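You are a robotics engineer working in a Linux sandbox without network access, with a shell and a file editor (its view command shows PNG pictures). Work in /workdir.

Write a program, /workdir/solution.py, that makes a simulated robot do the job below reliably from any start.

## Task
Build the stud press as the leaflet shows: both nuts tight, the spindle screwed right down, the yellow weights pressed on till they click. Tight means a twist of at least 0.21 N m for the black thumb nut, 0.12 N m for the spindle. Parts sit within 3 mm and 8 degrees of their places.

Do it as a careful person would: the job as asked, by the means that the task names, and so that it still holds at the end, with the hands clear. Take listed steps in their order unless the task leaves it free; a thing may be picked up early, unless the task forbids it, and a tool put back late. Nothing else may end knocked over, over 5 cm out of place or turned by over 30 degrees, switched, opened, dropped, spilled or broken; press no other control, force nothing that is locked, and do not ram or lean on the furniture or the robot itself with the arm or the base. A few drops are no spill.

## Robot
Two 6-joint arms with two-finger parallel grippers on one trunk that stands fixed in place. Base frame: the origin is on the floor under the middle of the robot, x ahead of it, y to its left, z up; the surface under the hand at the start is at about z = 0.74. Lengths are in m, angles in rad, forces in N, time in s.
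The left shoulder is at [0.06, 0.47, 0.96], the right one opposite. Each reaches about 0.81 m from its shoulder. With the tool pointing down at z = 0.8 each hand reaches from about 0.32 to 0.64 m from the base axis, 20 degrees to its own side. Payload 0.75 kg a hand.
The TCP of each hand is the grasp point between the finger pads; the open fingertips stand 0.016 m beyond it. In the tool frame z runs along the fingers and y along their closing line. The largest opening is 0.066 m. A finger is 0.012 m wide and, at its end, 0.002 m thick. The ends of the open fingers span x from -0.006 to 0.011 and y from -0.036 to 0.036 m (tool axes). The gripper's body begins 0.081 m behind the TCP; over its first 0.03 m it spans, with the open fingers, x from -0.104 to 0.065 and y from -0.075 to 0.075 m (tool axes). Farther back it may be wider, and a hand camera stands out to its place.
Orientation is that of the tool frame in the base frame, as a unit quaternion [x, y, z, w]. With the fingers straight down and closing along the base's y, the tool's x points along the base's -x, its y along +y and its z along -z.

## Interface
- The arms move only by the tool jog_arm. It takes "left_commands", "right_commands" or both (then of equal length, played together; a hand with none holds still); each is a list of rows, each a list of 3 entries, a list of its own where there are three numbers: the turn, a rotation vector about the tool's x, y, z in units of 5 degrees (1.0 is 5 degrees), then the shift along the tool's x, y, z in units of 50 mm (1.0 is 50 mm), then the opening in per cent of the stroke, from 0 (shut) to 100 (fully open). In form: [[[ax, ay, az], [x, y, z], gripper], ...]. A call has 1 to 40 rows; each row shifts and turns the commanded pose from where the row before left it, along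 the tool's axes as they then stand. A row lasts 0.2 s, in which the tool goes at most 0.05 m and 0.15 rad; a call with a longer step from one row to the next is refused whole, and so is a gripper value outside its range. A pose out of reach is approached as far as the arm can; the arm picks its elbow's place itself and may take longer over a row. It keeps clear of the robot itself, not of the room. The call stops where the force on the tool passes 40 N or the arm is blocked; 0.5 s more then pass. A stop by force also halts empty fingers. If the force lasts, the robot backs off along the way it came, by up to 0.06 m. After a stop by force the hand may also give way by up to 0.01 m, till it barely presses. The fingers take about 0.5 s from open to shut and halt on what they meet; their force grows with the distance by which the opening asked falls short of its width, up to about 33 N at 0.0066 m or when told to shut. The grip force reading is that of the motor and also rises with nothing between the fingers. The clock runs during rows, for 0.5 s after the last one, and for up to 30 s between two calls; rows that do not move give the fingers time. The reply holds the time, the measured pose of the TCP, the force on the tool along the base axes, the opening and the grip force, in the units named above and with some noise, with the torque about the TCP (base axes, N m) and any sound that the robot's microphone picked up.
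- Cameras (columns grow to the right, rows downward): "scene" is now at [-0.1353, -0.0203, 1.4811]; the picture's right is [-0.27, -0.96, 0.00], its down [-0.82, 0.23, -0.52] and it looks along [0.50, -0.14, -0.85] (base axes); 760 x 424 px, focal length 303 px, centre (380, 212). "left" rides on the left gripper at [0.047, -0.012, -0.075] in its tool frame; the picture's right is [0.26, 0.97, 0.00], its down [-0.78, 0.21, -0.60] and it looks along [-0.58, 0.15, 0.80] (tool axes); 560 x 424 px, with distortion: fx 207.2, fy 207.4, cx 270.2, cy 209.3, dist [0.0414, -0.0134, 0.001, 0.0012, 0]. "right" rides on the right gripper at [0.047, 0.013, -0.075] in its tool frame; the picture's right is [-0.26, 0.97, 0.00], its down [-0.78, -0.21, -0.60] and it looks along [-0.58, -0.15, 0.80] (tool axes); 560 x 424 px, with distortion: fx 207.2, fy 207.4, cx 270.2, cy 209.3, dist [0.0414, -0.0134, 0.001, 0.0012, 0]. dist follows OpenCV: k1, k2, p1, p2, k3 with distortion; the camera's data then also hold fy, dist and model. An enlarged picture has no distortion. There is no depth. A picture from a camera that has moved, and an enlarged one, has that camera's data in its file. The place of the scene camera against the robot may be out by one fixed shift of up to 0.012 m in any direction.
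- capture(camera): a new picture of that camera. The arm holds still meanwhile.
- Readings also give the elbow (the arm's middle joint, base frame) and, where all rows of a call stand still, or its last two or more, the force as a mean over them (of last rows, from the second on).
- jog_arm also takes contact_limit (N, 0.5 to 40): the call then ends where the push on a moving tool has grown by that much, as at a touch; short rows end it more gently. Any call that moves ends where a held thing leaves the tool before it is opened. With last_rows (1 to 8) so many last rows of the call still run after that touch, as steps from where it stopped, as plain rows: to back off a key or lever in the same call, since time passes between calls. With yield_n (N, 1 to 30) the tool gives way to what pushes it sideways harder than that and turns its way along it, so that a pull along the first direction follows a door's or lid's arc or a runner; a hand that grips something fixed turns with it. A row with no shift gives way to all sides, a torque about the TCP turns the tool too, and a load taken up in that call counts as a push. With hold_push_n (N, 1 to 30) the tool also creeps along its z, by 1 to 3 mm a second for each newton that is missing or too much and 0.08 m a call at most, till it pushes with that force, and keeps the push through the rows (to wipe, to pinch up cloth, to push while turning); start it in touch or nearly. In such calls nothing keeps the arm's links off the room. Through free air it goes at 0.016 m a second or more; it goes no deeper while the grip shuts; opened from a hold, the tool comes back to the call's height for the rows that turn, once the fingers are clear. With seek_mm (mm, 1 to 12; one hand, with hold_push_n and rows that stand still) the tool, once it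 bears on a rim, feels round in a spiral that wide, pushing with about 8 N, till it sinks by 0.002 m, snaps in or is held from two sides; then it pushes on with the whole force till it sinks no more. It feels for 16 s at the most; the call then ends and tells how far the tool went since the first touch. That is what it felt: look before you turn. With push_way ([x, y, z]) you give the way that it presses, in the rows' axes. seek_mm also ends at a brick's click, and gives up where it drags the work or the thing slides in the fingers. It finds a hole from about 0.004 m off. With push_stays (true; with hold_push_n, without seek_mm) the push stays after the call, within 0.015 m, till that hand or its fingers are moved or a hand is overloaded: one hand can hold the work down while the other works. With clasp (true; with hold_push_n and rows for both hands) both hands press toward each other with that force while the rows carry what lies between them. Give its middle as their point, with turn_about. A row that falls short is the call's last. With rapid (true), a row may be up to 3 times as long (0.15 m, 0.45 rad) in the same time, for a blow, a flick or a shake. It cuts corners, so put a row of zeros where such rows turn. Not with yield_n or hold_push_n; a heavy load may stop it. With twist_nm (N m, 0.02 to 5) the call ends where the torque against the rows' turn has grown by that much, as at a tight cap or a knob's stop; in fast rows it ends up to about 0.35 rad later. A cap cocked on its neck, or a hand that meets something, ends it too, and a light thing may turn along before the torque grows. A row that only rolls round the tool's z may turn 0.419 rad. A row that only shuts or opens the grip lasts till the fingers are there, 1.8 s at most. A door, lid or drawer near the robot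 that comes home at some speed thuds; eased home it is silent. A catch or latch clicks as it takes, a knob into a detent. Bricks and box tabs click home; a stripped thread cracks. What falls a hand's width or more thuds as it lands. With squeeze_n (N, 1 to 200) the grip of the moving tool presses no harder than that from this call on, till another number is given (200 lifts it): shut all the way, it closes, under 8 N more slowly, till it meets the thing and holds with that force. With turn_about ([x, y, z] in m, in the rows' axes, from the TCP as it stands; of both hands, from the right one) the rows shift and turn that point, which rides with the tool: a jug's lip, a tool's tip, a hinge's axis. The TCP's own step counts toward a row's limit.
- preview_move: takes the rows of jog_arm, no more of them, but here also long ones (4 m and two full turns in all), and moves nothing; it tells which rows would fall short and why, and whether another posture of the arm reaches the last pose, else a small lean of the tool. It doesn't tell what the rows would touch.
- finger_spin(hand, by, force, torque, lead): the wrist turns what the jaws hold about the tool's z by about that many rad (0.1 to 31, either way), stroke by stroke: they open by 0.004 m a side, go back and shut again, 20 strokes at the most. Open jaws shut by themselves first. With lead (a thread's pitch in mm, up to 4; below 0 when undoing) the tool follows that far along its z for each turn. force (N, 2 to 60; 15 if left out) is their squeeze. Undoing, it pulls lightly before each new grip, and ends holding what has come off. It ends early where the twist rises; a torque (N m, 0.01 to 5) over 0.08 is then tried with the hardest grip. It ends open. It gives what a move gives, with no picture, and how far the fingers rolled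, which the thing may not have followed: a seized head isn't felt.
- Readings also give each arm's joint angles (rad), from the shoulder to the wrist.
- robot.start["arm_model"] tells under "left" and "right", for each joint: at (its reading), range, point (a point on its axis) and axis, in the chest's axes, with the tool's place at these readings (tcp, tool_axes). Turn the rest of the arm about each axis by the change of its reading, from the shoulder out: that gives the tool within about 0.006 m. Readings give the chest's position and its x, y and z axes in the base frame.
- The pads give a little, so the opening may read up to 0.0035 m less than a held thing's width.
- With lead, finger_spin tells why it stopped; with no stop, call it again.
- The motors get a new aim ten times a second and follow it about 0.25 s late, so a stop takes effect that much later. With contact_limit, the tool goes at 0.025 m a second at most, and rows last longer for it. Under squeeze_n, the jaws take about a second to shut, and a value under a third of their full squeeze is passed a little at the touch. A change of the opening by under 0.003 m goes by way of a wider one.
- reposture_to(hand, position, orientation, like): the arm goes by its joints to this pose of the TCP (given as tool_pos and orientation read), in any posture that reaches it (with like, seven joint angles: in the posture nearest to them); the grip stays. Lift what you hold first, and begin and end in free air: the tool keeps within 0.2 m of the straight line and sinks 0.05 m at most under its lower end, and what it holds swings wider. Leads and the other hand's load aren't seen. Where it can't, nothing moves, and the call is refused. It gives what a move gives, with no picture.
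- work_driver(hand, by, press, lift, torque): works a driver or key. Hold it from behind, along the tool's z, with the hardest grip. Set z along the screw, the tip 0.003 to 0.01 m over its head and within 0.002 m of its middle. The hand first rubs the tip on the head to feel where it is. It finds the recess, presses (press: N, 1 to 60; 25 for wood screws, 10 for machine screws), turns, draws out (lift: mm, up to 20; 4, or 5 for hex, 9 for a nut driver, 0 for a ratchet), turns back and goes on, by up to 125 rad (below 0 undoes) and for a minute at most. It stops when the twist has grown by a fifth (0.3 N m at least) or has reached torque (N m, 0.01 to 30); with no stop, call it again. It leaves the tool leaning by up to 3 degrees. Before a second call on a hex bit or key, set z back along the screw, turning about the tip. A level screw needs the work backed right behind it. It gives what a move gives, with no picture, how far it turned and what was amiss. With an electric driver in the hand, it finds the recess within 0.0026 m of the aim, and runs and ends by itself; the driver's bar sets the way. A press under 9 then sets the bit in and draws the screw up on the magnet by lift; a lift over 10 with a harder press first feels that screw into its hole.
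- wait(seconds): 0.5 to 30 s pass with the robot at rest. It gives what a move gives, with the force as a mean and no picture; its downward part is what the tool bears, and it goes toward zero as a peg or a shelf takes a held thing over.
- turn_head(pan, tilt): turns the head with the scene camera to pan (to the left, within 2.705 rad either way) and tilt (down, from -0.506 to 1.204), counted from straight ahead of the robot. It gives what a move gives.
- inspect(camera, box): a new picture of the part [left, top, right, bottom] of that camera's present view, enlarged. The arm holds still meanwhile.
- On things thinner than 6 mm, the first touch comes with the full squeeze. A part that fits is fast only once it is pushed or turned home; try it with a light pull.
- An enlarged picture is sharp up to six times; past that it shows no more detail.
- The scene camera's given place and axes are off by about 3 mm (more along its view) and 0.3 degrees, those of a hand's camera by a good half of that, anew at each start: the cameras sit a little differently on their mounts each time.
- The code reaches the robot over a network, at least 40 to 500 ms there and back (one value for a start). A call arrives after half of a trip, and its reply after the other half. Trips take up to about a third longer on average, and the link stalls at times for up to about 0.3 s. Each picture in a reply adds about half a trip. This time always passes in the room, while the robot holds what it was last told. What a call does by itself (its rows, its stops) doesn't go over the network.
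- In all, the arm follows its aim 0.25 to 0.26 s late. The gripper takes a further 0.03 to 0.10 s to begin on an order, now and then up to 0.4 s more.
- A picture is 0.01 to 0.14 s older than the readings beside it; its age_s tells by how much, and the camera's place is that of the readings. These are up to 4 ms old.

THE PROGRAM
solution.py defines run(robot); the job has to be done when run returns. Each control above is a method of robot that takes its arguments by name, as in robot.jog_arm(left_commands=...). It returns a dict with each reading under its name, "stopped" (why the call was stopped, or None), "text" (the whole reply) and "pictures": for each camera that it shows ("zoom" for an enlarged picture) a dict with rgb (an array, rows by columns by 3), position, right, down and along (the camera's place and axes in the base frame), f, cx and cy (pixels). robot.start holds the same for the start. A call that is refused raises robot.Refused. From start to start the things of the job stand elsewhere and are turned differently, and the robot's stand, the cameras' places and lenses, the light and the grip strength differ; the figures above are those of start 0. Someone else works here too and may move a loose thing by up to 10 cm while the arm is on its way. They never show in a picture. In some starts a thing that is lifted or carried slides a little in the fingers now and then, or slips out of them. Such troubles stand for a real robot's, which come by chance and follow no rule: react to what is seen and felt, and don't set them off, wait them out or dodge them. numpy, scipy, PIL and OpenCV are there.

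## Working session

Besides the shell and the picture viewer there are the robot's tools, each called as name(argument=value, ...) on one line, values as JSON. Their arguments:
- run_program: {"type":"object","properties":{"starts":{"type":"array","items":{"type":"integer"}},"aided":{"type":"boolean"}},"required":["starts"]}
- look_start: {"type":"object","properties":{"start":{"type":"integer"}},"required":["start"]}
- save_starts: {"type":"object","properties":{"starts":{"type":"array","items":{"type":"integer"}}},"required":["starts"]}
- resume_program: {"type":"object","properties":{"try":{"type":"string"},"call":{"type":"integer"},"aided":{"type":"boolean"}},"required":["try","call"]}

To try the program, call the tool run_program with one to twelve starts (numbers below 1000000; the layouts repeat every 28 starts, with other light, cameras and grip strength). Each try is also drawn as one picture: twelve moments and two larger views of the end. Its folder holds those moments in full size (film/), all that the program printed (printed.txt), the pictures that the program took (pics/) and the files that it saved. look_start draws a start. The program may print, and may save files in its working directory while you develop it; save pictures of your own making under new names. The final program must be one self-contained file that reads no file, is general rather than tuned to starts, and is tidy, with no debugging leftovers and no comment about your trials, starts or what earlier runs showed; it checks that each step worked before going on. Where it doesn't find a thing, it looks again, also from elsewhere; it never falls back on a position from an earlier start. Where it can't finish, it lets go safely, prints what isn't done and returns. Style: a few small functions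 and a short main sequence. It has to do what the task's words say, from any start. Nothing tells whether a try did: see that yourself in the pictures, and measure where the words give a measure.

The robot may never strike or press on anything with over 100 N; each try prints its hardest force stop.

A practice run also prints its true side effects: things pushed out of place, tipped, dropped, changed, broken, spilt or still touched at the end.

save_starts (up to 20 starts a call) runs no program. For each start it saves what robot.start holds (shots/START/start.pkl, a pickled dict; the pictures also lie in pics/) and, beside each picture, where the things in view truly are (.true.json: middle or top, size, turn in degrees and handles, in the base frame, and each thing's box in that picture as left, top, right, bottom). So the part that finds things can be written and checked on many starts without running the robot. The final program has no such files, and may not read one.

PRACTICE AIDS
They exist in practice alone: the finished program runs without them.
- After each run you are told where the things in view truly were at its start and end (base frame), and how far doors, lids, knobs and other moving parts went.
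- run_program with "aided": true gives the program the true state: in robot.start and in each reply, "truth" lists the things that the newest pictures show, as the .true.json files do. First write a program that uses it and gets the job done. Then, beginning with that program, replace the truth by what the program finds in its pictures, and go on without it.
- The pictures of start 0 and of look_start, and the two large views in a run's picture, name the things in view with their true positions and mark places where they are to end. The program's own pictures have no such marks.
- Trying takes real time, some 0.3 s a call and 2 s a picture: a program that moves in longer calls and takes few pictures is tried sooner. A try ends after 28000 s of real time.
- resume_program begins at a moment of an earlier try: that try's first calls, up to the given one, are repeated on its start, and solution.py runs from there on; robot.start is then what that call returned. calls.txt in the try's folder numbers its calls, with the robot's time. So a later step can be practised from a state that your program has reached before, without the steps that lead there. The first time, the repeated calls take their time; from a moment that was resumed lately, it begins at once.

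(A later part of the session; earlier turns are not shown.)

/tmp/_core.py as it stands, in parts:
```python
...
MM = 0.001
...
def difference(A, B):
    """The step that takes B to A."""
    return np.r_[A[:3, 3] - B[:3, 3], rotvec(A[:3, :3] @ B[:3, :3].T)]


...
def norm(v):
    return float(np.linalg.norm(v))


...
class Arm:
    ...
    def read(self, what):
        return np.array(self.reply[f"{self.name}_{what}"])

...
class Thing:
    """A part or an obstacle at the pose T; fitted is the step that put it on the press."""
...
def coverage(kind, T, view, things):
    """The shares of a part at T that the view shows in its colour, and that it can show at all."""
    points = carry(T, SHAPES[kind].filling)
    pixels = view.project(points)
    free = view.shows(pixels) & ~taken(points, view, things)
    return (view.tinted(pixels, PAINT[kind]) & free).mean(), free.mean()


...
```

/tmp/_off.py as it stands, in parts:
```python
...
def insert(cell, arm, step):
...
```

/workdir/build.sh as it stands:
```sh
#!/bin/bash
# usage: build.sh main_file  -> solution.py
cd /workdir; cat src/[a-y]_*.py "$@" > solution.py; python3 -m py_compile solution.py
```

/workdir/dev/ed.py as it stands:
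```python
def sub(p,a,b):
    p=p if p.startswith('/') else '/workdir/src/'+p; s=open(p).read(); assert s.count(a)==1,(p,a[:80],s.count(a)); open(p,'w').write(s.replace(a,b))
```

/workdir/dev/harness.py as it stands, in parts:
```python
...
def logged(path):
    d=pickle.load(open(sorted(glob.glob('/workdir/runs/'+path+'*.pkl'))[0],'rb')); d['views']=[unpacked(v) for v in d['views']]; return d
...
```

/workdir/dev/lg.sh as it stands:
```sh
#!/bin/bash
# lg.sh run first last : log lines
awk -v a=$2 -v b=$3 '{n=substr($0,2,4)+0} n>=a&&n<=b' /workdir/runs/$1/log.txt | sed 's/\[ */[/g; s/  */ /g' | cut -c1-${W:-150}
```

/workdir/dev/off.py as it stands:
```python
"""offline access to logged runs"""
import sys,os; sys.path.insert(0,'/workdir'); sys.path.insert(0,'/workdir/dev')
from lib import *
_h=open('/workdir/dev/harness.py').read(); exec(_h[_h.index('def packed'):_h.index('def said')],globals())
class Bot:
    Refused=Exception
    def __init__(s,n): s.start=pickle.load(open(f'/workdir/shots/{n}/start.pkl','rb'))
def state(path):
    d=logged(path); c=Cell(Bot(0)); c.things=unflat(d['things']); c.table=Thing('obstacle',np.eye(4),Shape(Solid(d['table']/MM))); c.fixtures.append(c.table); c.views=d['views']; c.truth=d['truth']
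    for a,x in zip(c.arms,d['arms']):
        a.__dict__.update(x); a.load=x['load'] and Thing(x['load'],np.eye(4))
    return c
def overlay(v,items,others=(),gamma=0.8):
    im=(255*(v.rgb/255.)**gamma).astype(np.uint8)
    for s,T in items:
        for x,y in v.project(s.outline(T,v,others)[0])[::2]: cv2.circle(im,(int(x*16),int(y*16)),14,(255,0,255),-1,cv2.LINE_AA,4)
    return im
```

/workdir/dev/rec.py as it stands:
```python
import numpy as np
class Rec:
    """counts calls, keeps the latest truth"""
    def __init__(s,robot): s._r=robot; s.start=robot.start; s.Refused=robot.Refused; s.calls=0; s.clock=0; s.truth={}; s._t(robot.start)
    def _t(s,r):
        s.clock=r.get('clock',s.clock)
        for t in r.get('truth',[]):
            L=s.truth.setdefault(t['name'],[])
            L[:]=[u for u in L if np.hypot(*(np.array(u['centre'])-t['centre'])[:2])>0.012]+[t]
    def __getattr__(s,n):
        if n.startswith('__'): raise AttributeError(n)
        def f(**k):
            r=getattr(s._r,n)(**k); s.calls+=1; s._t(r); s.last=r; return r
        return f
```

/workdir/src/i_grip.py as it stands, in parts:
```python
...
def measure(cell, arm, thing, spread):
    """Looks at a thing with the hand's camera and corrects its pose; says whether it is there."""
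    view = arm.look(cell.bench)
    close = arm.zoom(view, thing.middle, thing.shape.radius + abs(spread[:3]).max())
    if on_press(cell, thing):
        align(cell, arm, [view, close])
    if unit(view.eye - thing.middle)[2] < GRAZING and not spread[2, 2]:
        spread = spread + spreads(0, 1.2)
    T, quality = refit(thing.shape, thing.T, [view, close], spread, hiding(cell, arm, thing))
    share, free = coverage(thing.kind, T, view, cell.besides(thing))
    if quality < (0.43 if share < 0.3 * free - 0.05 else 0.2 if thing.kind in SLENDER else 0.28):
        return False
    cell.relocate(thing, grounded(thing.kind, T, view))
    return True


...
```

```bash
cd /workdir; grep -n "TROUBLE\|measure punch" runs/039_start49/log.txt | sed 's/\[ */[/g; s/  */ /g' | cut -c1-150 | head -40; ls runs/039_start49 | grep punch | head -30; cat dev/show.py; sed -n 1,197p src/b_view.py | sed -n 1,110p
```

```text
59:[201 556] measure punch [348.6 181.7 752. ] lean 0.0 d [0.5 0.7 0. ] [0. 0. 0.] q 0.45
60:[204 558] measure punch [348.7 181.5 752. ] lean 0.0 d [0. -0.2 0. ] [0. 0. 0.] q 0.42
61:[204 558] TROUBLE pick Trouble("the punch isn't where it was")
75:[228 626] measure punch [348.6 181.6 752. ] lean 0.0 d [0.5 0.6 0. ] [0. 0. 0.] q 0.46
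76:[231 628] measure punch [348.6 181.7 752. ] lean 0.0 d [0. 0.1 0. ] [0. 0. 0.] q 0.42
77:[231 628] TROUBLE pick Trouble("the punch isn't where it was")
103:[284 815] measure punch [348.6 181.6 752. ] lean 0.0 d [1.2 0.3 0. ] [0. 0. 0.] q 0.44
104:[287 817] measure punch [348.7 181.4 752. ] lean 0.0 d [0.1 -0.1 0. ] [0. 0. 0.] q 0.42
105:[287 817] TROUBLE pick Trouble("the punch isn't where it was")
121:[315 901] measure punch [348.5 181.5 752. ] lean 0.0 d [0.4 0.4 0. ] [0. 0. 0.] q 0.46
122:[318 904] measure punch [348.9 182. 752. ] lean 0.0 d [0.3 0.5 0. ] [0. 0. 0.] q 0.37
123:[318 904] TROUBLE pick Trouble("the punch isn't where it was")
140:[348 994] measure punch [348.6 181.6 752. ] lean 0.0 d [0.6 0.5 0. ] [0. 0. 0.] q 0.46
141:[351 996] measure punch [348.8 181.6 752. ] lean 0.0 d [0.2 -0. 0. ] [0. 0. 0.] q 0.42
142:[351 996] TROUBLE pick Trouble("the punch isn't where it was")
171:[410 1211] measure punch [348.6 181.4 752. ] lean 0.0 d [0.8 0. 0. ] [0. 0. 0.] q 0.46
172:[413 1213] measure punch [348.7 181.5 752. ] lean 0.0 d [0.1 0.1 0. ] [0. 0. 0.] q 0.44
173:[419 1217] measure punch [348.7 181.9 752.1] lean 0.5 d [-0.1 0.4 0.1] [0.5 0. 0. ] q 0.39
177:[432 1228] measure punch [401.3 301. 740. ] lean 0.0 d [0.8 0.2 0. ] [0. 0. 0.] q 0.32
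309:[860 1802] measure punch [401.3 300.8 740. ] lean 0.0 d [0. -0.2 0. ] [0. 0. 0.] q 0.33
310:[863 1804] measure punch [401.3 301.2 740. ] lean 0.0 d [0.1 0.3 0. ] [0. 0. 0.] q 0.38
311:[869 1808] measure punch [402. 300.9 739.9] lean 0.8 d [0.6 -0.3 -0.1] [-0.8 -0.1 0. ] q 0.36
318:[889 1829] measure punch [369.7 10.3 791.4] lean 0.6 d [-0.4 0.4 -1.6] [-0.6 -0.3 0. ] q 0.48
s0079_look_punch.pkl
s0083_look_punch.pkl
s0086_look_punch.pkl
s0219_look_punch.pkl
s0221_look_punch.pkl
s0224_look_punch.pkl
s0246_look_punch.pkl
s0248_look_punch.pkl
s0250_look_punch.pkl
s0253_look_punch.pkl
s0257_look_punch.pkl
s0259_look_punch.pkl
s0263_look_punch.pkl
s0265_look_punch.pkl
s0268_look_punch.pkl
s0270_look_punch.pkl
s0273_look_punch.pkl
s0275_look_punch.pkl
s0278_look_punch.pkl
s0280_look_punch.pkl
s0302_look_punch.pkl
s0304_look_punch.pkl
s0306_look_punch.pkl
s0308_look_punch.pkl
s0311_look_punch.pkl
s0333_look_punch.pkl
s0335_look_punch.pkl
s0337_look_punch.pkl
s0339_look_punch.pkl
s0341_look_punch.pkl
"""show.py cols scale run/prefix ... : logged fits with their outlines -> pics/m.png ; prefix ending in :0 or :1 picks one view"""
from off import *
ims=[]
for p in sys.argv[3:]:
    p,_,k=p.partition(':'); d=logged(p)
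    for v in (d['views'][int(k):int(k)+1] if k else d['views']):
        im=overlay(v,[(t.shape,t.T) for t in unflat(d['things'])] if 'things' in d else [(SHAPES[d['kind']],d['T'])],[(SHAPES[a],b) for a,b in d.get('others',[])])
        im=cv2.resize(im,None,fx=float(sys.argv[2]),fy=float(sys.argv[2]),interpolation=cv2.INTER_AREA); cv2.putText(im,p[3:],(3,12),0,0.45,(255,255,0),1); ims.append(im)
mont(ims,'pics/m.png',int(sys.argv[1]))


# ---------------------------------------------------------------- pictures and the bench map

COLOURS = {  # ranges of the logarithms of red / green, blue / green, blue / red and brightness
    "green": (-0.12, 0.085, -0.12, 0.075, -1, 1, -2, 0.6),
    "shade": (-0.12, 0.2, -0.12, 0.2, -1, 1, -2, -0.22),
    "blue": (-0.6, 0.2, 0.13, 1.2, 0.12, 2, -2, 0.5),
    "red": (0.45, 3, -0.35, 0.4, -3, 0, -2, 1),
    "yellow": (0.1, 0.55, -3, -0.4, -3, -0.6, -0.45, 1.5),
    "brass": (0.11, 0.6, -0.9, 0.06, -1.3, -0.1, -2, 0.8),
    "wood": (0.22, 0.55, -0.3, 0.03, -0.8, -0.25, -0.8, 0.8),
    "black": (0.06, 0.3, 0.05, 0.33, -0.16, 0.17, -3, -0.05),
    "steel": (0.06, 0.33, 0.04, 0.3, -0.22, 0.13, -1.1, 1.5),
    "white": (-0.1, 0.33, -0.08, 0.33, -0.35, 0.3, 0.3, 2),
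}


class View:
    """A picture with its lens and its camera pose T."""

    def __init__(self, picture):
        self.picture, self.rgb = picture, np.ascontiguousarray(picture["rgb"])
        self.T = pose(picture["position"], square_axes([picture[k] for k in ("right", "down", "along")]))
        self.focal = np.array([picture["f"], picture.get("fy", picture["f"])])
        self.centre = np.array([picture["cx"], picture["cy"]])
        self.dist = np.array(picture.get("dist", np.zeros(5)), float)
        self.size = np.array(self.rgb.shape[1::-1])
        self.blocked = np.zeros(self.rgb.shape[:2], np.uint8)

    @property
    def eye(self):
        return self.T[:3, 3]

    @cached_property
    def tone(self):
        return np.log(blur(self.rgb.astype(np.float32), 0.6) + 20)

    @cached_property
    def bench_tone(self):
        pixels = self.project(np.mgrid[0.27:0.6:0.01, -0.42:0.36:0.01, BENCH:1].reshape(3, -1).T)
        tones = sample(self.tone, pixels[self.shows(pixels)])
        return np.median(tones - tones[:, 1:2], 0) + np.median(tones[:, 1])

    @cached_property
    def green(self):
        r, g, b = cv2.split(blur(self.tone, 1) - self.bench_tone)
        return ((abs(r - g) < 0.09) & (abs(b - g) < 0.09) & (g > -1) & (self.blocked == 0)).astype(np.uint8)

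    @cached_property
    def light(self):
        """The bench's brightness round each eighth pixel."""
        green, width = self.green[::8, ::8].astype(np.float32), self.focal[0] / 100
        light = (self.tone[::8, ::8] - self.bench_tone).mean(-1) * green
        return (blur(light, width) + 0.03 * light.sum() / (green.sum() + 1)) / (blur(green, width) + 0.03)

    def tinted(self, pixels, colours):
        """Whether the pixels show one of the colours, judged against the bench's own."""
        r, g, b = np.moveaxis(sample(self.tone, pixels) - self.bench_tone, -1, 0)
        tint = np.stack([r - g, b - g, b - r, (r + g + b) / 3 - sample(self.light, pixels / 8)], -1)
        found = [((tint > COLOURS[c][::2]) & (tint < COLOURS[c][1::2])).all(-1) for c in colours]
        return np.any(found, 0) & self.shows(pixels)

    def project(self, points):
        local = (np.asarray(points) - self.eye) @ self.T[:3, :3]
        depth = np.maximum(local[..., 2], 1e-4)
        x, y = (np.clip(local[..., k] / depth, -1.6, 1.6) for k in (0, 1))
        if self.dist.any():
            k1, k2, p1, p2, k3 = self.dist
            r2 = x * x + y * y
            gain = 1 + r2 * (k1 + r2 * (k2 + r2 * k3))
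            x, y = (x * gain + 2 * p1 * x * y + p2 * (r2 + 2 * x * x),
                    y * gain + 2 * p2 * x * y + p1 * (r2 + 2 * y * y))
        return np.stack([x, y], -1) * self.focal + self.centre

    def shows(self, pixels, margin=2):
        inside = ((pixels >= margin) & (pixels <= self.size - 1 - margin)).all(-1)
        return inside & (sample(self.blocked, pixels, cv2.INTER_NEAREST) == 0)


def sample(image, pixels, method=cv2.INTER_LINEAR):
    pixels = np.asarray(pixels, np.float32)
    if pixels.size == 0:
        return np.zeros(pixels.shape[:-1] + image.shape[2:], image.dtype)
    where = pixels if pixels.ndim == 3 else pixels.reshape(1, -1, 2)
    return cv2.remap(image, where, None, method, borderMode=cv2.BORDER_REPLICATE).reshape(pixels.shape[:-1] + image.shape[2:])


def blur(image, sigma):
    return cv2.GaussianBlur(image, (0, 0), sigma)


def on_bench(T, rays):
    """Where rays (camera axes) from the camera pose T meet the bench."""
    rays = rays @ T[:3, :3].T
    return T[:3, 3] + rays * (BENCH - T[2, 3]) / rays[..., 2:]


def peak_offset(a, b, c):
    return 0.5 * (a - c) / np.minimum(a - 2 * b + c, -1e-9)


class BenchMap:
    """The grain of the bench top, at one cell a millimetre."""
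    CORNER, CELLS, PATCH = np.array([0.15, -0.68]), (660, 1300), 17

    def __init__(self, view):
        self.grain, self.bare = self.flatten(view, tuple(slice(0, n) for n in self.CELLS))

    def point(self, row, column):
```

```bash
cd /workdir; ./py dev/show.py 4 0.7 039_start49/v0204 039_start49/v0318 2>&1 | tail -3; cat dev/harness.py
```

```text
import sys,os,time,pickle,glob,io,traceback; sys.path.insert(0,'/workdir/dev')
from rec import Rec
np.set_printoptions(precision=1,suppress=True,linewidth=190)
R=None; CELL=None; T0=time.time()
def note(*a):
    with open('log.txt','a') as f: print(f'[{R.calls:4d} {R.clock:6.0f}]',*a,file=f)
def packed(v): return dict(T=v.T,focal=v.focal,centre=v.centre,dist=v.dist,size=v.size,bench_tone=v.__dict__.get('bench_tone'),rgb=cv2.imencode('.jpg',v.rgb,[1,96])[1],blocked=cv2.imencode('.png',v.blocked)[1])
def unpacked(d):
    v=View.__new__(View); v.__dict__.update(d); v.rgb=cv2.imdecode(d['rgb'],1); v.blocked=cv2.imdecode(d['blocked'],0); return v
def kind_of(shape): return next((k for k,v in SHAPES.items() if v is shape),None)
def flat_things(things): return [(t.kind,t.T,t.shape.corners if t.kind=='obstacle' else None,STEPS.index(t.fitted) if t.fitted else None) for t in things]
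def unflat(th):
    out=[Thing(k,T,None if c is None else Shape(Solid(c/MM))) for k,T,c,f in th]
    for t,x in zip(out,th): t.fitted=None if x[3] is None else STEPS[x[3]]
    return out
def logged(path):
    d=pickle.load(open(sorted(glob.glob('/workdir/runs/'+path+'*.pkl'))[0],'rb')); d['views']=[unpacked(v) for v in d['views']]; return d
def said(a): return ' | '.join(l for l in a.reply['text'].split('\n') if not l.startswith(('left_','right_','chest','head','clock')))[:300]
def brief(x):
    if isinstance(x,Cell): return ''
    if isinstance(x,Arm): return x.name[0].upper()
    if isinstance(x,Thing): return f'{x.kind}@{np.round(x.T[:3,3]/MM).astype(int).tolist()}'+(f'/{lean(x.T)/DEG:.0f}' if lean(x.T)>0.1 else '')
    if isinstance(x,Hold): return f'hold{x.angle/DEG:.0f}~{x.awkward:.0f}w{x.width/MM:.0f}'
    if isinstance(x,Step): return f'step{STEPS.index(x)}:{x.kind}'
    if isinstance(x,np.ndarray) and x.shape==(4,4): return ''
    if isinstance(x,(list,tuple)): return '['+' '.join(filter(None,[brief(y) for y in x[:3]]))+']'
    if isinstance(x,(float,np.floating)): return f'{x:.4g}'
    return str(x)
def traced(name,after=None,enter=True):
    f=globals()[name]
    def g(*a,**k):
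        if enter: note('>',name,*filter(None,[brief(x) for x in a]))
        try: r=f(*a,**k)
        except Exception as e:
            if not hasattr(e,'told'):
                e.told=True; note('TROUBLE',name,repr(e))
                if not isinstance(e,Trouble): note(traceback.format_exc()[-900:])
                dump_state('trouble')
            raise
        if after: after(r,*a,**k)
        return r
    globals()[name]=g
def dump_state(tag,views=()):
    c=CELL; pickle.dump(dict(things=flat_things(c.things),table=c.table and c.table.shape.corners,truth=R.truth,views=[packed(v) for v in views],
        arms=[dict(q=a.q,fix=a.fix,offsets=a.offsets,mount=a.mount,gap=a.gap,load=a.load and a.load.kind,load_pose=a.load_pose) for a in c.arms]),open(f's{R.calls:04d}_{tag}.pkl','wb'))
_refit=refit; _fit=fit
def refit(shape,T,views,spread,others=()): return fitted(_refit(shape,T,views,spread,others),shape,T,views,spread,others)
def fit(shape,T,views,spread,others=(),rounds=3):
    r=_fit(shape,T,views,spread,others,rounds)
    return fitted(r,shape,T,views,spread,others) if sys._getframe(1).f_code.co_name in ('check_load','sight') else r
def fitted(r,shape,T,views,spread,others):
    U,q=r; tag=sys._getframe(2).f_code.co_name; kind=kind_of(shape.members[0][0] if isinstance(shape,Group) else shape); d=difference(U,T)
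    note('   ',tag,kind,U[:3,3]/MM,'lean %.1f'%(lean(U)/DEG),'d',d[:3]/MM,d[3:]/DEG,'q %.2f'%q)
    pickle.dump(dict(kind=kind,T0=T,T=U,spread=spread,others=[(kind_of(s),V) for s,V in others if kind_of(s)],views=[packed(v) for v in views]),open(f'v{R.calls:04d}_{tag}_{kind.replace(" ","")}.pkl','wb'))
    return U,q
_find=find
def find(kind,views,things,table,fallen=False,strangers=()):
    q,T=_find(kind,views,things,table,fallen,strangers); hand=views[0].dist.any()
    if hand or q<0.4: note('    find',kind,'hand' if hand else '','%.2f'%q,None if T is None else (T[:3,3]/MM,round(lean(T)/DEG)))
    if hand and len(views)==1: dump_state('look_'+kind.replace(' ',''),views)
    return q,T
def state(a,place=None):
    s=f"F {a.read('force')} T {np.round(a.read('torque')*1000)} gap {a.gap/MM:.1f} {a.reply['stopped'] or ''}"
    if place is not None and a.load: d=difference(carried(a),place); s=f'{d[:3]/MM} {d[3:]/DEG} '+s
    return s
_init=Cell.__init__
def _cell(s,robot):
    global CELL; CELL=s; _init(s,robot)
Cell.__init__=_cell
def _surveyed(r,cell):
    note('  bed',brief(cell.bed) if cell.all('bed') else None,'%.0f'%(heading(cell.bed.T)/DEG) if cell.all('bed') else '','lacks',[k for k in SHAPES if cell.lacks(k)],'clutter',len(cell.all('obstacle'))); dump_state('survey',[cell.scene])
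traced('learn_bench'); traced('survey',_surveyed); traced('do_step',lambda r,c,s:note('DONE',brief(s),'cpu %.0f real %.0f'%(time.process_time(),time.time()-T0)))
for _n in ('pick','set_down','shift','tow','look_round','clear_hands','screw_down','tighten','line_up'): traced(_n)
traced('free_hand',enter=False); traced('let_go',enter=False); traced('park',enter=False)
traced('peck',lambda r,a,place,gate:note('   peck %.1f'%(gate/MM),bool(r),state(a,place)),False)
traced('push_home',lambda r,a,step,place,h:note('   home %.1f'%(h/MM),state(a,place),a.snapped),False)
traced('stroke',lambda r,a,t,most,rate,tw,**o:note('   stroke',tw,o,r,LAST['twist']),False)
traced('height_of',lambda r,c,a,t:note('   height %.1f'%(r/MM),'yaw %.0f'%(wrapped(heading(t.T)-heading(c.bed.T),np.pi)/DEG)),False)
_play=Arm.play; PLAYS=[]; LAST={}
def _logged_play(a,rows,**o):
    q0=a.q; c=a.command; ok=_play(a,rows,**o); text=a.reply['text']
    PLAYS.append(dict(call=R.calls,arm=a.name,q0=q0,q=a.q,c=c,sag=a.sag,n=len(rows),o=o,ok=ok,F=a.read('force'),T=a.read('torque'),clock=R.clock,said=said(a),tool=a.tool,gap=a.gap,opening=a.opening,grip=a.read('grasp_force')))
    if 'twist_nm' in o: LAST['twist']=f"rolled {a.wound()-a.wound(q0):.2f} grip {a.read('grasp_force'):.0f} "+state(a)
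    elif not ok or 'heard' in text or 'out of reach' in text: note('   !',a.name,said(a),state(a))
    return ok
Arm.play=_logged_play
_run=run
class Enough(BaseException): pass
_clear=clear_hands; FAILS=[]
def clear_hands(cell):
    FAILS.append(R.clock)
    if len(FAILS)>CAP[0] or R.clock>CAP[1]: raise Enough
    _clear(cell)
CAP=(7,3500)
traced('haul',lambda r,a,end:note('   hauled, left',difference(end,a.tool)[:3]/MM,state(a)),False)
def run(robot):
    global R
    R=Rec(robot)
    try: _run(R); dump_state('end'); note('END')
    except Enough: dump_state('end'); note('GAVE UP'); print('dev cap reached')
    finally: pickle.dump(PLAYS,open('plays.pkl','wb'))
```

View /workdir/pics/m.png

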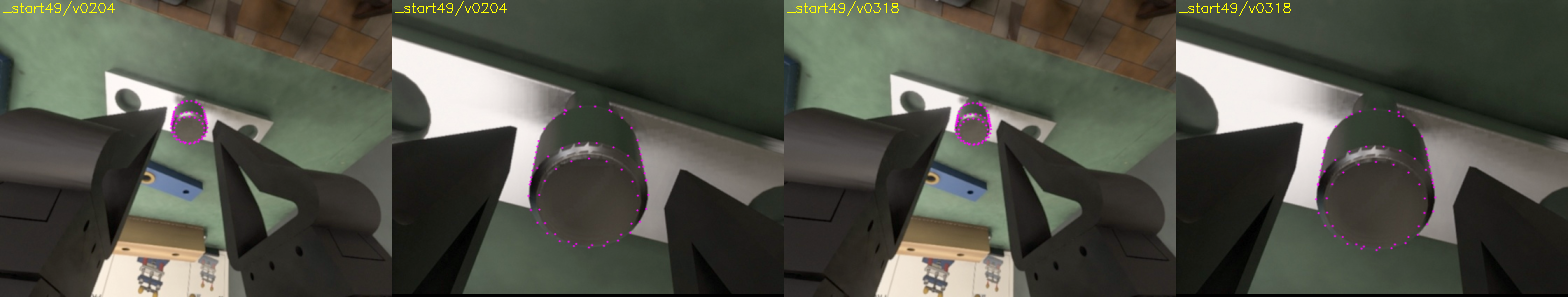

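```bash
cd /workdir; cat > dev/t_cov.py <<'E'
from off import *
import glob,re
rows=[]
for run in sorted(glob.glob('runs/03[3-9]_*')):
    log=open(run+'/log.txt').read() if os.path.exists(run+'/log.txt') else ''
    for p in sorted(glob.glob(run+'/v*_measure_*.pkl')):
        d=logged(p[5:-4]); n=int(os.path.basename(p)[1:5])
        m=re.findall(r'\[ *%d +\d+\] +measure %s .* q (\d\.\d+)'%(n,d['kind']),log)
        if not m: continue
        q=float(m[-1]); v=d['views'][0]
        share,free=coverage(d['kind'],d['T'],v,[Thing(k,T) for k,T in d['others']])
        low=share<0.3*free-0.05
        if low or q<0.3: print(p[5:-4],'q %.2f share %.2f free %.2f'%(q,share,free),'LOW' if low else '','spread %.1f'%(abs(d['spread'][:3]).max()/MM),'moved %.1f'%(norm(difference(d['T'],d['T0'])[:3])/MM))
E
./py dev/t_cov.py 2>&1 | tail -70
```

```text
033_start1/v1224_measure_weight q 0.56 share 0.17 free 1.00 LOW spread 1.5 moved 0.3
033_start12/v0686_measure_nut q 0.64 share 0.10 free 1.00 LOW spread 5.0 moved 0.9
033_start14/v0097_measure_bush q 0.06 share 0.00 free 1.00 LOW spread 5.0 moved 8.1
033_start15/v0332_measure_anvil q 0.72 share 0.15 free 0.72 LOW spread 5.0 moved 0.5
033_start16/v1059_measure_spindle q 0.29 share 0.43 free 0.48  spread 1.5 moved 2.3
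033_start16/v1064_measure_spindle q 0.28 share 0.31 free 0.34  spread 1.5 moved 1.8
033_start17/v0354_measure_anvil q 0.29 share 0.00 free 0.46 LOW spread 5.0 moved 7.2
033_start17/v0406_measure_anvil q 0.27 share 0.00 free 0.44 LOW spread 5.0 moved 6.9
033_start17/v0458_measure_anvil q 0.28 share 0.00 free 0.46 LOW spread 5.0 moved 7.0
033_start17/v0510_measure_anvil q 0.28 share 0.00 free 0.41 LOW spread 5.0 moved 6.9
033_start17/v0562_measure_anvil q 0.26 share 0.00 free 0.41 LOW spread 5.0 moved 6.5
033_start17/v0614_measure_anvil q 0.26 share 0.00 free 0.41 LOW spread 5.0 moved 6.6
033_start4/v1175_measure_spindle q 0.28 share 0.46 free 0.52  spread 5.0 moved 6.1
033_start4/v1179_measure_spindle q 0.27 share 0.45 free 0.49  spread 1.5 moved 0.2
033_start4/v1373_measure_weight q 0.57 share 0.20 free 0.97 LOW spread 1.5 moved 0.8
033_start4/v1397_measure_weight q 0.09 share 0.00 free 1.00 LOW spread 5.0 moved 13.3
033_start6/v0314_measure_anvil q 0.68 share 0.08 free 0.72 LOW spread 5.0 moved 0.5
034_start18/v0875_measure_nut q 0.59 share 0.22 free 1.00 LOW spread 1.5 moved 0.4
034_start18/v0884_measure_nut q 0.53 share 0.22 free 0.95 LOW spread 1.5 moved 2.0
034_start19/v0977_measure_spindle q 0.25 share 0.45 free 0.48  spread 1.5 moved 2.6
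034_start20/v0219_measure_anvil q 0.71 share 0.15 free 0.72 LOW spread 5.0 moved 0.7
034_start21/v0344_measure_punch q 0.49 share 0.04 free 0.38 LOW spread 1.5 moved 0.1
034_start21/v0351_measure_punch q 0.43 share 0.02 free 0.32 LOW spread 1.5 moved 0.1
034_start21/v0488_measure_fence q 0.13 share 0.03 free 0.48 LOW spread 5.0 moved 36.8
034_start24/v0209_measure_anvil q 0.73 share 0.15 free 0.72 LOW spread 5.0 moved 0.6
034_start24/v1032_measure_spindle q 0.25 share 0.26 free 0.26  spread 1.5 moved 1.2
034_start25/v0198_measure_fence q 0.12 share 0.00 free 0.78 LOW spread 5.0 moved 30.0
039_start26/v0045_measure_bush q 0.08 share 0.00 free 1.00 LOW spread 5.0 moved 8.0
039_start26/v0216_measure_anvil q 0.63 share 0.15 free 0.72 LOW spread 5.0 moved 1.3
039_start30/v0073_measure_fence q 0.06 share 0.00 free 1.00 LOW spread 5.0 moved 4.4
039_start30/v0268_measure_anvil q 0.70 share 0.10 free 0.72 LOW spread 5.0 moved 0.7
039_start30/v0971_measure_spindle q 0.20 share 0.18 free 0.49  spread 5.0 moved 8.3
039_start48/v0305_measure_anvil q 0.59 share 0.10 free 1.00 LOW spread 5.0 moved 3.4
039_start48/v0310_measure_anvil q 0.62 share 0.08 free 1.00 LOW spread 1.5 moved 0.3
039_start48/v0318_measure_anvil q 0.64 share 0.00 free 0.97 LOW spread 1.5 moved 1.0
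039_start49/v0204_measure_punch q 0.42 share 0.04 free 0.43 LOW spread 1.5 moved 0.2
039_start49/v0231_measure_punch q 0.42 share 0.02 free 0.34 LOW spread 1.5 moved 0.1
039_start49/v0287_measure_punch q 0.42 share 0.04 free 0.40 LOW spread 1.5 moved 0.2
039_start49/v0318_measure_punch q 0.37 share 0.02 free 0.38 LOW spread 1.5 moved 0.6
039_start49/v0351_measure_punch q 0.42 share 0.04 free 0.36 LOW spread 1.5 moved 0.2
039_start49/v0410_measure_punch q 0.46 share 0.00 free 0.17 LOW spread 5.0 moved 0.8
039_start49/v0413_measure_punch q 0.44 share 0.04 free 0.43 LOW spread 1.5 moved 0.2
039_start49/v0419_measure_punch q 0.39 share 0.04 free 0.38 LOW spread 1.5 moved 0.4
039_start50/v0150_measure_anvil q 0.69 share 0.05 free 0.72 LOW spread 5.0 moved 1.0
039_start50/v0183_measure_fence q 0.12 share 0.00 free 1.00 LOW spread 1.5 moved 1.1
```

```bash
cd /workdir; W=150 dev/lg.sh 039_start50 175 215 | head -24; ./py dev/show.py 4 0.7 039_start50/v0180 039_start50/v0183 2>&1 | tail -3; W=150 dev/lg.sh 039_start27 0 2000 | grep -n -B8 -A12 "sit right" | head -40
```

```text
[177 271] align bed [320.1 -4.7 740.9] lean 0.2 d [0.2 0.2 0.9] [0.1 -0.2 -0.1] q 0.62
[177 271] measure anvil [320.3 -4.6 750.3] lean 0.4 d [0.4 0.3 -0.2] [-0.3 0.2 0. ] q 0.75
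[177 271] DONE step0:anvil cpu 56 real 393
[177 271] > do_step step1:fence
[177 271] > pick L fence@[267, 183, 740] hold0~0w18
[180 280] measure fence [267.2 183. 740. ] lean 0.0 d [0.1 -0.1 0. ] [0. 0. 0.1] q 0.68
[183 282] measure fence [268.3 183. 740. ] lean 0.0 d [1.1 -0.1 0. ] [0. 0. -0.9] q 0.12
[183 282] TROUBLE pick Trouble("the fence isn't where it was")
[183 282] > clear_hands
[189 293] > survey
[195 293] follow_bed bed [320.4 -4.8 740. ] lean 0.0 d [0.3 -0.2 0. ] [0. 0. -0.2] q 0.60
[195 293] > look_round fence [block@[458, 131, 740] rest@[299, -378, 740] spring@[368, -226, 740]] [[0.3 0.3 0.7]]
[197 308] find fence hand 0.59 (array([286.5, 251.5, 740. ]), 0)
[198 308] find fence hand 0.40 (array([287.3, 251.1, 740. ]), 0)
[198 308] bed bed@[320, -5, 740] 124 lacks [] clutter 5
[198 308] > do_step step1:fence
[198 308] > pick L fence@[287, 251, 740] hold0~0w18
[201 322] measure fence [286.8 251.4 740. ] lean 0.0 d [-0.5 0.2 0. ] [0. 0. 0.] q 0.73
[204 324] measure fence [286.8 251.5 740. ] lean 0.0 d [-0. 0.1 0. ] [0. 0. -0.1] q 0.65
[209 327] measure fence [287.7 251.8 740.4] lean 0.7 d [0.9 0.3 0.4] [-0.4 0.6 -0.2] q 0.72
[213 334] check_load fence [282. -29.6 776.3] lean 0.4 d [0.2 -0.3 -0.4] [-0.4 -0.1 -0. ] q 0.72
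[214 334] align bed [320.1 -4.6 740.7] lean 0.1 d [-0. 0.1 0.7] [0.1 -0. -0.1] q 0.59
92-[309 632] measure fence [399.5 400.2 740. ] lean 0.0 d [0. -0.2 0. ] [0. 0. -0.] q 0.59
93-[314 638] measure fence [399.5 399.8 739.9] lean 0.1 d [-0. -0.3 -0.1] [-0.1 0.1 0.1] q 0.64
94-[318 646] check_load fence [381.1 23.6 777.7] lean 1.2 d [0.1 -0.4 -0.6] [-1.1 0.1 -0.1] q 0.55
95-[319 646] align bed [342.2 6.3 739.5] lean 0.0 d [-0.6 -0.6 -0.5] [-0. -0. -0.5] q 0.52
96-[327 658] peck 12.0 True [1.2 0.5 6.1] [-0.3 0.1 -0. ] F [-2.2 4. 1. ] T [-70. -30. 10.] gap 16.9 
97-[328 659] home 3.0 [2.7 -0.4 3.9] [0. -0.3 0.1] F [-4.1 5.9 0.5] T [-30. 0. -50.] gap 16.9 False
98-[333 664] align bed [340.5 6.3 735.4] lean 0.3 d [-1.8 0. -4.6] [-0. -0.3 0.4] q 0.51
99-[333 664] measure fence [385.3 21.8 765.9] lean 0.4 d [1.7 0.3 4.4] [-0.1 0.4 0.3] q 0.58
100:[333 664] TROUBLE do_step Trouble("the fence doesn't sit right")
101-[333 664] > clear_hands
102-[339 678] > survey
103-[345 678] follow_bed bed [343.1 6.6 740. ] lean 0.0 d [2.7 0.2 0. ] [0. 0. 0.3] q 0.53
104-[345 678] find fence 0.31 (array([193.9, -441.1, 749. ]), 90)
105-[345 678] > look_round fence [block@[492, 280, 740] rest@[306, -331, 740] spring@[442, -190, 740]] [[0.4 0. 0.8] [0.2 -0.4 0.7]]
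106-[347 697] find fence hand 0.51 (array([385.2, 21.9, 761.5]), 0)
107-[348 697] find fence hand 0.49 (array([385.1, 22. , 761.5]), 0)
108-[348 697] bed bed@[343, 7, 740] -69 lacks [] clutter 5
109-[348 697] > do_step step1:fence
110-[348 697] DONE step1:fence cpu 129 real 861
111-[348 697] > do_step step2:spring
112-[348 697] > pick R spring@[442, -190, 740] hold-30~0w26
```

View /workdir/pics/m.png

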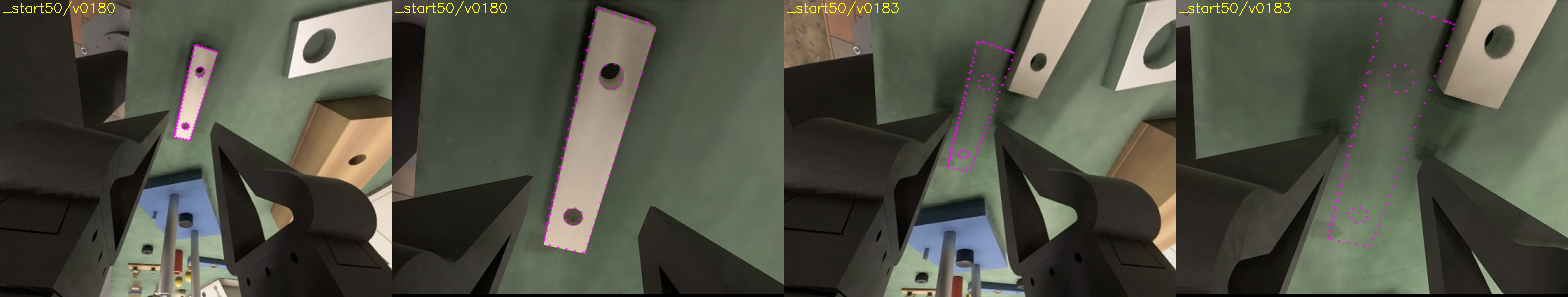

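```bash
cd /workdir; cat src/l_screw.py; for s in 45 30; do awk '/do_step step13/{f=1} /DONE step13/{f=0} f' runs/039_start$s/log.txt | sed 's/\[ */[/g; s/  */ /g' | grep -v "align\|find\|check_load" | cut -c1-170 | tail -22; echo; done
```

```text
# ---------------------------------------------------------------- screwing down

ROLL, LIFT = 2.9, 0.02
TWISTS = {"nut": (0.3, 0.3, 0.3, 0.27, 0.27, 0.25, 0.25, 0.25, 0.23, 0.23, 0.23, 0.23), "spindle": (0.17,) * 5}


def stroke_start(arm, thing):
    """The readings at which the hand grips a threaded part from above with the most roll ahead of it."""
    postures = [arm.posture(T @ holds(thing.kind)[0].grip) for T in turns(thing.kind, thing.T)]
    found = min((q for q in postures if q is not None and arm.wound(q) > -ROLL), key=arm.wound, default=None)
    if found is None:
        raise Trouble(f"the {arm.name} hand can't turn the {thing.kind}")
    return found


def height_of(cell, arm, thing):
    """Measures a threaded part; gives its height over its seat."""
    if not measure(cell, arm, thing, spreads(1, 3, 0, 8 * (thing.kind not in ROUND))):
        if thing.T[2, 3] > thing.fitted.place(cell)[2, 3] + thing.fitted.thread - 2 * MM:
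            thing.fitted, thing.doubted = None, True
        raise Trouble(f"the {thing.kind} isn't where it was")
    return thing.T[2, 3] - thing.fitted.place(cell)[2, 3]


def stroke(arm, thing, most, rate, twist, **options):
    """From just above, grips a threaded part, turns it on and lets go; says whether that twist was reached.

    With hold_push_n the part is first pressed onto its thread.
    """
    hold, start = holds(thing.kind)[0], stroke_start(arm, thing)
    T = arm.tool_at(start)
    arm.settle(arm.drawn_in(pose(T[:3, 3] + EZ * (LIFT + 2 * MM), arm.tool[:3, :3])), 6, 3.5, 5, 3)
    arm.roll(arm.wound(start) - arm.wound())
    arm.settle(raised(T, LIFT - 2 * MM), 2.5, 5, 3, 2)
    arm.move(T, stride=0.008)
    arm.settle(T, 1, 1.8, 1.5, 4)
    if arm.tool[2, 3] > T[2, 3] + 5 * MM:
        raise Trouble(f"the fingers don't get down round the {thing.kind}")
    arm.grip(0)
    arm.stand(1)
    if abs(arm.gap - hold.width) > 4 * MM:
        raise Trouble(f"the fingers missed the {thing.kind}")
    if options:
        arm.stand(8, **options)
    before = arm.tool
    arm.roll(min(most, ROLL - arm.wound()), rate, twist_nm=twist, **options)
    reached = "torque" in (arm.reply["stopped"] or "")
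    thing.T = raised(thing.T, arm.tool[2, 3] - before[2, 3]) @ turned(EZ, heading(arm.tool) - heading(before))
    arm.grip(hold.opening)
    arm.move(arm.drawn_in(raised(arm.tool, LIFT + 2 * MM + (thing.T @ hold.grip)[2, 3] - arm.tool[2, 3])), stride=0.01)
    return reached


def run_down(cell, arm, thing):
    """Turns a threaded part in long strokes until it meets its seat."""
    height = height_of(cell, arm, thing)
    for _ in range(16):
        push = {"hold_push_n": 3} if height > thing.fitted.thread - 1.5 * MM else {}
        met = stroke(arm, thing, 2 * ROLL if thing.kind in ROUND else np.pi, 0.3, 0.1, **push)
        height = height_of(cell, arm, thing)
        if met and height < 3 * MM:
            return
    raise Trouble(f"the {thing.kind} doesn't screw down")


def tighten(cell, arm, thing):
    """Short, slow strokes until the twist has been felt twice."""
    felt = 0
    for twist in TWISTS[thing.kind]:
        felt += stroke(arm, thing, 0.45, 0.05, twist)
        height_of(cell, arm, thing)
        if felt == 2:
            return
    raise Trouble(f"the {thing.kind} doesn't get tight")


def line_up(cell, arm, spindle):
    """Tightens the spindle a little more if that brings its handle into line with the cross bar."""
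    for _ in range(2):
        short = wrapped(heading(spindle.T) - heading(cell.bed.T), np.pi)
        if 3 * DEG < short < 25 * DEG:
            stroke(arm, spindle, short + 0.08, 0.05, 0.33)
            height_of(cell, arm, spindle)


def screw_down(cell, thing):
    hold = holds(thing.kind)[0]
    arm = min(cell.arms, key=lambda arm: arm.stretch(raised(thing.T @ hold.grip, LIFT)))
    arm.opening = hold.opening
    travel(cell, arm, raised(arm.tool_at(stroke_start(arm, thing)), LIFT))
    run_down(cell, arm, thing)
    tighten(cell, arm, thing)
    if thing.kind == "spindle":
        line_up(cell, arm, thing)
    thing.T = upright(*thing.fitted.place(cell)[:3, 3], heading(thing.T))
[1143 1703] measure spindle [308.9 -17.1 856.3] lean 0.0 d [-0.1 -0. 0. ] [0. 0. -0.1] q 0.43
[1143 1703] height 11.2 yaw 4
[1151 1718] stroke 0.1 {} False rolled 3.12 grip 34 F [-2. -2.1 -5.7] T [70. -110. 100.] gap 20.9 
[1153 1718] measure spindle [308.9 -17.5 852.3] lean 0.0 d [0.2 0. -0.9] [0. 0. 0.2] q 0.43
[1153 1718] height 7.2 yaw 6
[1163 1734] stroke 0.1 {} False rolled 3.13 grip 33 F [3. 3.3 -11.4] T [80. -110. 120.] gap 21.0 
[1165 1734] measure spindle [309. -16.9 849.1] lean 0.0 d [-0. 0.1 0.3] [0. 0. 0.3] q 0.40
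[1165 1734] height 4.0 yaw 7
[1174 1750] stroke 0.1 {} False rolled 3.12 grip 33 F [2.8 3. -2.3] T [-170. -40. 120.] gap 21.2 
[1176 1750] measure spindle [309.2 -17.3 845.7] lean 0.0 d [0.1 -0.4 -0.2] [0. 0. 0.3] q 0.41
[1176 1750] height 0.6 yaw 8
[1185 1762] stroke 0.1 {} True rolled 0.19 grip 33 F [-0.1 -0.9 3.4] T [-170. 30. -200.] gap 21.0 stopped in row 3 (right hand): the torque grew by the amount asked; the 
[1187 1762] measure spindle [308.8 -17.2 844.8] lean 0.0 d [0.6 0.6 -0.9] [0. 0. 1.5] q 0.42
[1187 1762] height -0.3 yaw -2
[1187 1762] > tighten R spindle@[309, -17, 845]
[1197 1775] stroke 0.17 {} True rolled 0.08 grip 33 F [-0.5 -0.2 0.3] T [-130. -60. -230.] gap 21.1 stopped in row 3 (right hand): the torque grew by the amount asked; th
[1199 1775] measure spindle [308.5 -17.9 844.8] lean 0.0 d [-0.2 -0.6 0. ] [0. 0. -0.4] q 0.40
[1199 1775] height -0.3 yaw -7
[1207 1786] stroke 0.17 {} True rolled 0.18 grip 33 F [0. 0.2 1.4] T [-90. -100. -270.] gap 21.1 stopped in row 6 (right hand): the torque grew by the amount asked; the c
[1209 1786] measure spindle [308.5 -17.6 844.2] lean 0.0 d [0.1 0.3 -0.3] [0. 0. 2.2] q 0.40
[1209 1786] height -0.9 yaw -15
[1209 1786] > line_up R spindle@[309, -18, 844]

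[1091 1729] measure spindle [293.7 -8.3 858.6] lean 0.0 d [0.8 -0.6 1.9] [0. 0. -0.7] q 0.41
[1091 1729] height 13.5 yaw 1
[1101 1744] stroke 0.1 {} False rolled 3.13 grip 33 F [-0.8 -2.7 -2.9] T [120. 0. 100.] gap 20.9 
[1103 1744] measure spindle [295.3 -7.8 853. ] lean 0.0 d [-0.7 0.3 -2.3] [0. 0. 0.7] q 0.48
[1103 1744] height 8.0 yaw 3
[1114 1762] stroke 0.1 {} False rolled 3.13 grip 33 F [2.5 3.3 -6.6] T [120. 20. 120.] gap 20.9 
[1116 1762] measure spindle [295.4 -7.4 849.2] lean 0.0 d [0. 0.3 -0.6] [0. 0. -0.3] q 0.49
[1116 1762] height 4.2 yaw 3
[1126 1778] stroke 0.1 {} False rolled 3.13 grip 34 F [2.6 2.4 -1.5] T [120. -10. 170.] gap 21.1 
[1128 1778] measure spindle [295.4 -7.4 845.8] lean 0.0 d [0. 0. -0.3] [0. 0. 0.] q 0.48
[1128 1778] height 0.8 yaw 4
[1137 1790] stroke 0.1 {} True rolled 0.20 grip 33 F [1. 2.7 3.9] T [-140. 120. -220.] gap 20.9 stopped in row 3 (right hand): the torque grew by the amount asked; the co
[1139 1790] measure spindle [295.3 -7. 846.4] lean 0.0 d [0.2 -0.1 0.8] [0. 0. 3.8] q 0.47
[1139 1790] height 1.4 yaw -3
[1139 1790] > tighten R spindle@[295, -7, 846]
[1146 1800] stroke 0.17 {} True rolled 0.13 grip 33 F [0.2 -0.3 -0.3] T [-10. -10. -170.] gap 20.9 stopped in row 4 (right hand): the torque grew by the amount asked; the
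[1148 1800] measure spindle [295.4 -7.4 845.6] lean 0.0 d [0.1 -0.3 -0.8] [0. 0. 0.2] q 0.46
[1148 1800] height 0.6 yaw -10
[1158 1811] stroke 0.17 {} True rolled 0.03 grip 33 F [0.3 1. 1.3] T [-100. -100. -240.] gap 21.0 stopped in row 3 (right hand): the torque grew by the amount asked; the 
[1160 1811] measure spindle [295.3 -7.3 845.7] lean 0.0 d [-0.1 0. 0.1] [0. 0. 0.3] q 0.46
[1160 1811] height 0.7 yaw -12
[1160 1811] > line_up R spindle@[295, -7, 846]
```

```bash
cd /workdir; for r in runs/03[3-9]_*; do [ -f $r/log.txt ] || continue; awk -v r=$r '/do_step step13/{f=1} /DONE step13/{f=0} f&&/> tighten/{printf "|T "} f&&/> line_up/{printf "|L "} f&&/ height /{printf "%s ", $NF; n=1} END{if(n) print " " r}' $r/log.txt; done
```

```text
0 2 5 31 33 34 34 36 36 17 |T 8 7 |L 7 7  runs/033_start1
-0 0 -0 2 2 3 4 5 15 |T 3 3 3 |L  runs/033_start12
-1 1 1 2 2 2 3 3 12 |T -1 1 1 |L  runs/033_start14
-1 0 2 3 3 4 5 6 14 |T 8 7 |L 8 7  runs/033_start15
-2 -1 -1 1 2 3 4 5 15 |T 7 6 |L 6 6  runs/033_start16
11 12 13 13 14 14 15 15 27 |T 17 17 |L 11 11  runs/033_start4
-0 6 7 7 8 9 9 10 12 |T -1 1 |L  runs/033_start6
0 1 2 3 4 5 6 7 35 0 |T 0 0 |L  runs/034_start18
11 12 13 14 14 16 16 17 19 16 |T 3 3 |L  runs/034_start19
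0 2 3 3 4 5 6 7 13 |T 9 1 |L  runs/034_start23
4 5 6 6 8 9 10 13 18 |T 12 12 |L 10 10  runs/034_start24
-5 19 20 20 21 21 22 23 23 15 |T 7 7 |L 2  runs/039_start26
1 26 29 28 29 29 30 30 31 11 |T 8 6 |L -0  runs/039_start27
-0 -0 0 0 1 1 3 3 4 -3 |T -10 -12 |L  runs/039_start30
-1 1 1 2 4 4 6 7 8 -2 |T -7 -15 |L  runs/039_start45
1 2 2 2 3 4 4 4 9 16 |T 4 4 4 |L 4 4  runs/039_start48
-10 -8 -8 -7 -6 -5 -3 -3 4 |T -5 -7 |L  runs/039_start49
0 1 2 3 4 5 9 10 15 2 |T 1 1 |L  runs/039_start50
```

```bash
cd /workdir; python3 - <<'E'
import sys; sys.path.insert(0,'/workdir/dev')
from ed import sub
sub('i_grip.py','if quality < (0.43 if share','if quality < (0.34 if share')
E
./build.sh; cp -r src old/src_040; wc solution.py; head -40 solution.py; grep -n "open(\|pickle\|truth" solution.py | head; cat dev/rec.py
```

```text
  2279  14436 109169 solution.py
"""Builds the stud press of the leaflet with both arms.

The grain of the bench, mapped once by the scene camera, is the reference by which the hand
cameras find where the hands truly are. Parts are found by colour, measured by fitting their
edges, and looked at again before each grip, in the fingers, and after each fitting.
"""
import itertools
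from functools import cached_property, lru_cache

import cv2
import numpy as np
from numpy.linalg import inv as inverse
from scipy.optimize import least_squares
from scipy.spatial import ConvexHull
from scipy.stats import qmc

cv2.setNumThreads(1)
MM = 0.001
DEG = np.pi / 180
BENCH = 0.74
EX, EY, EZ = np.eye(3)


class Trouble(Exception):
    """A step did not work."""


# ---------------------------------------------------------------- poses (4 x 4 matrices)

def rot(vector):
    return cv2.Rodrigues(np.asarray(vector, float))[0]


def rotvec(R):
    skew = np.array([R[2, 1] - R[1, 2], R[0, 2] - R[2, 0], R[1, 0] - R[0, 1]]) / 2
    sine, cosine = np.linalg.norm(skew), (np.trace(R) - 1) / 2
    if cosine < -0.9:
        return cv2.Rodrigues(np.ascontiguousarray(R))[0].ravel()
    return skew * (np.arctan2(sine, cosine) / sine if sine > 1e-9 else 1)

import numpy as np
class Rec:
    """counts calls, keeps the latest truth"""
    def __init__(s,robot): s._r=robot; s.start=robot.start; s.Refused=robot.Refused; s.calls=0; s.clock=0; s.truth={}; s._t(robot.start)
    def _t(s,r):
        s.clock=r.get('clock',s.clock)
        for t in r.get('truth',[]):
            L=s.truth.setdefault(t['name'],[])
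            L[:]=[u for u in L if np.hypot(*(np.array(u['centre'])-t['centre'])[:2])>0.012]+[t]
    def __getattr__(s,n):
        if n.startswith('__'): raise AttributeError(n)
        def f(**k):
            r=getattr(s._r,n)(**k); s.calls+=1; s._t(r); s.last=r; return r
        return f
```

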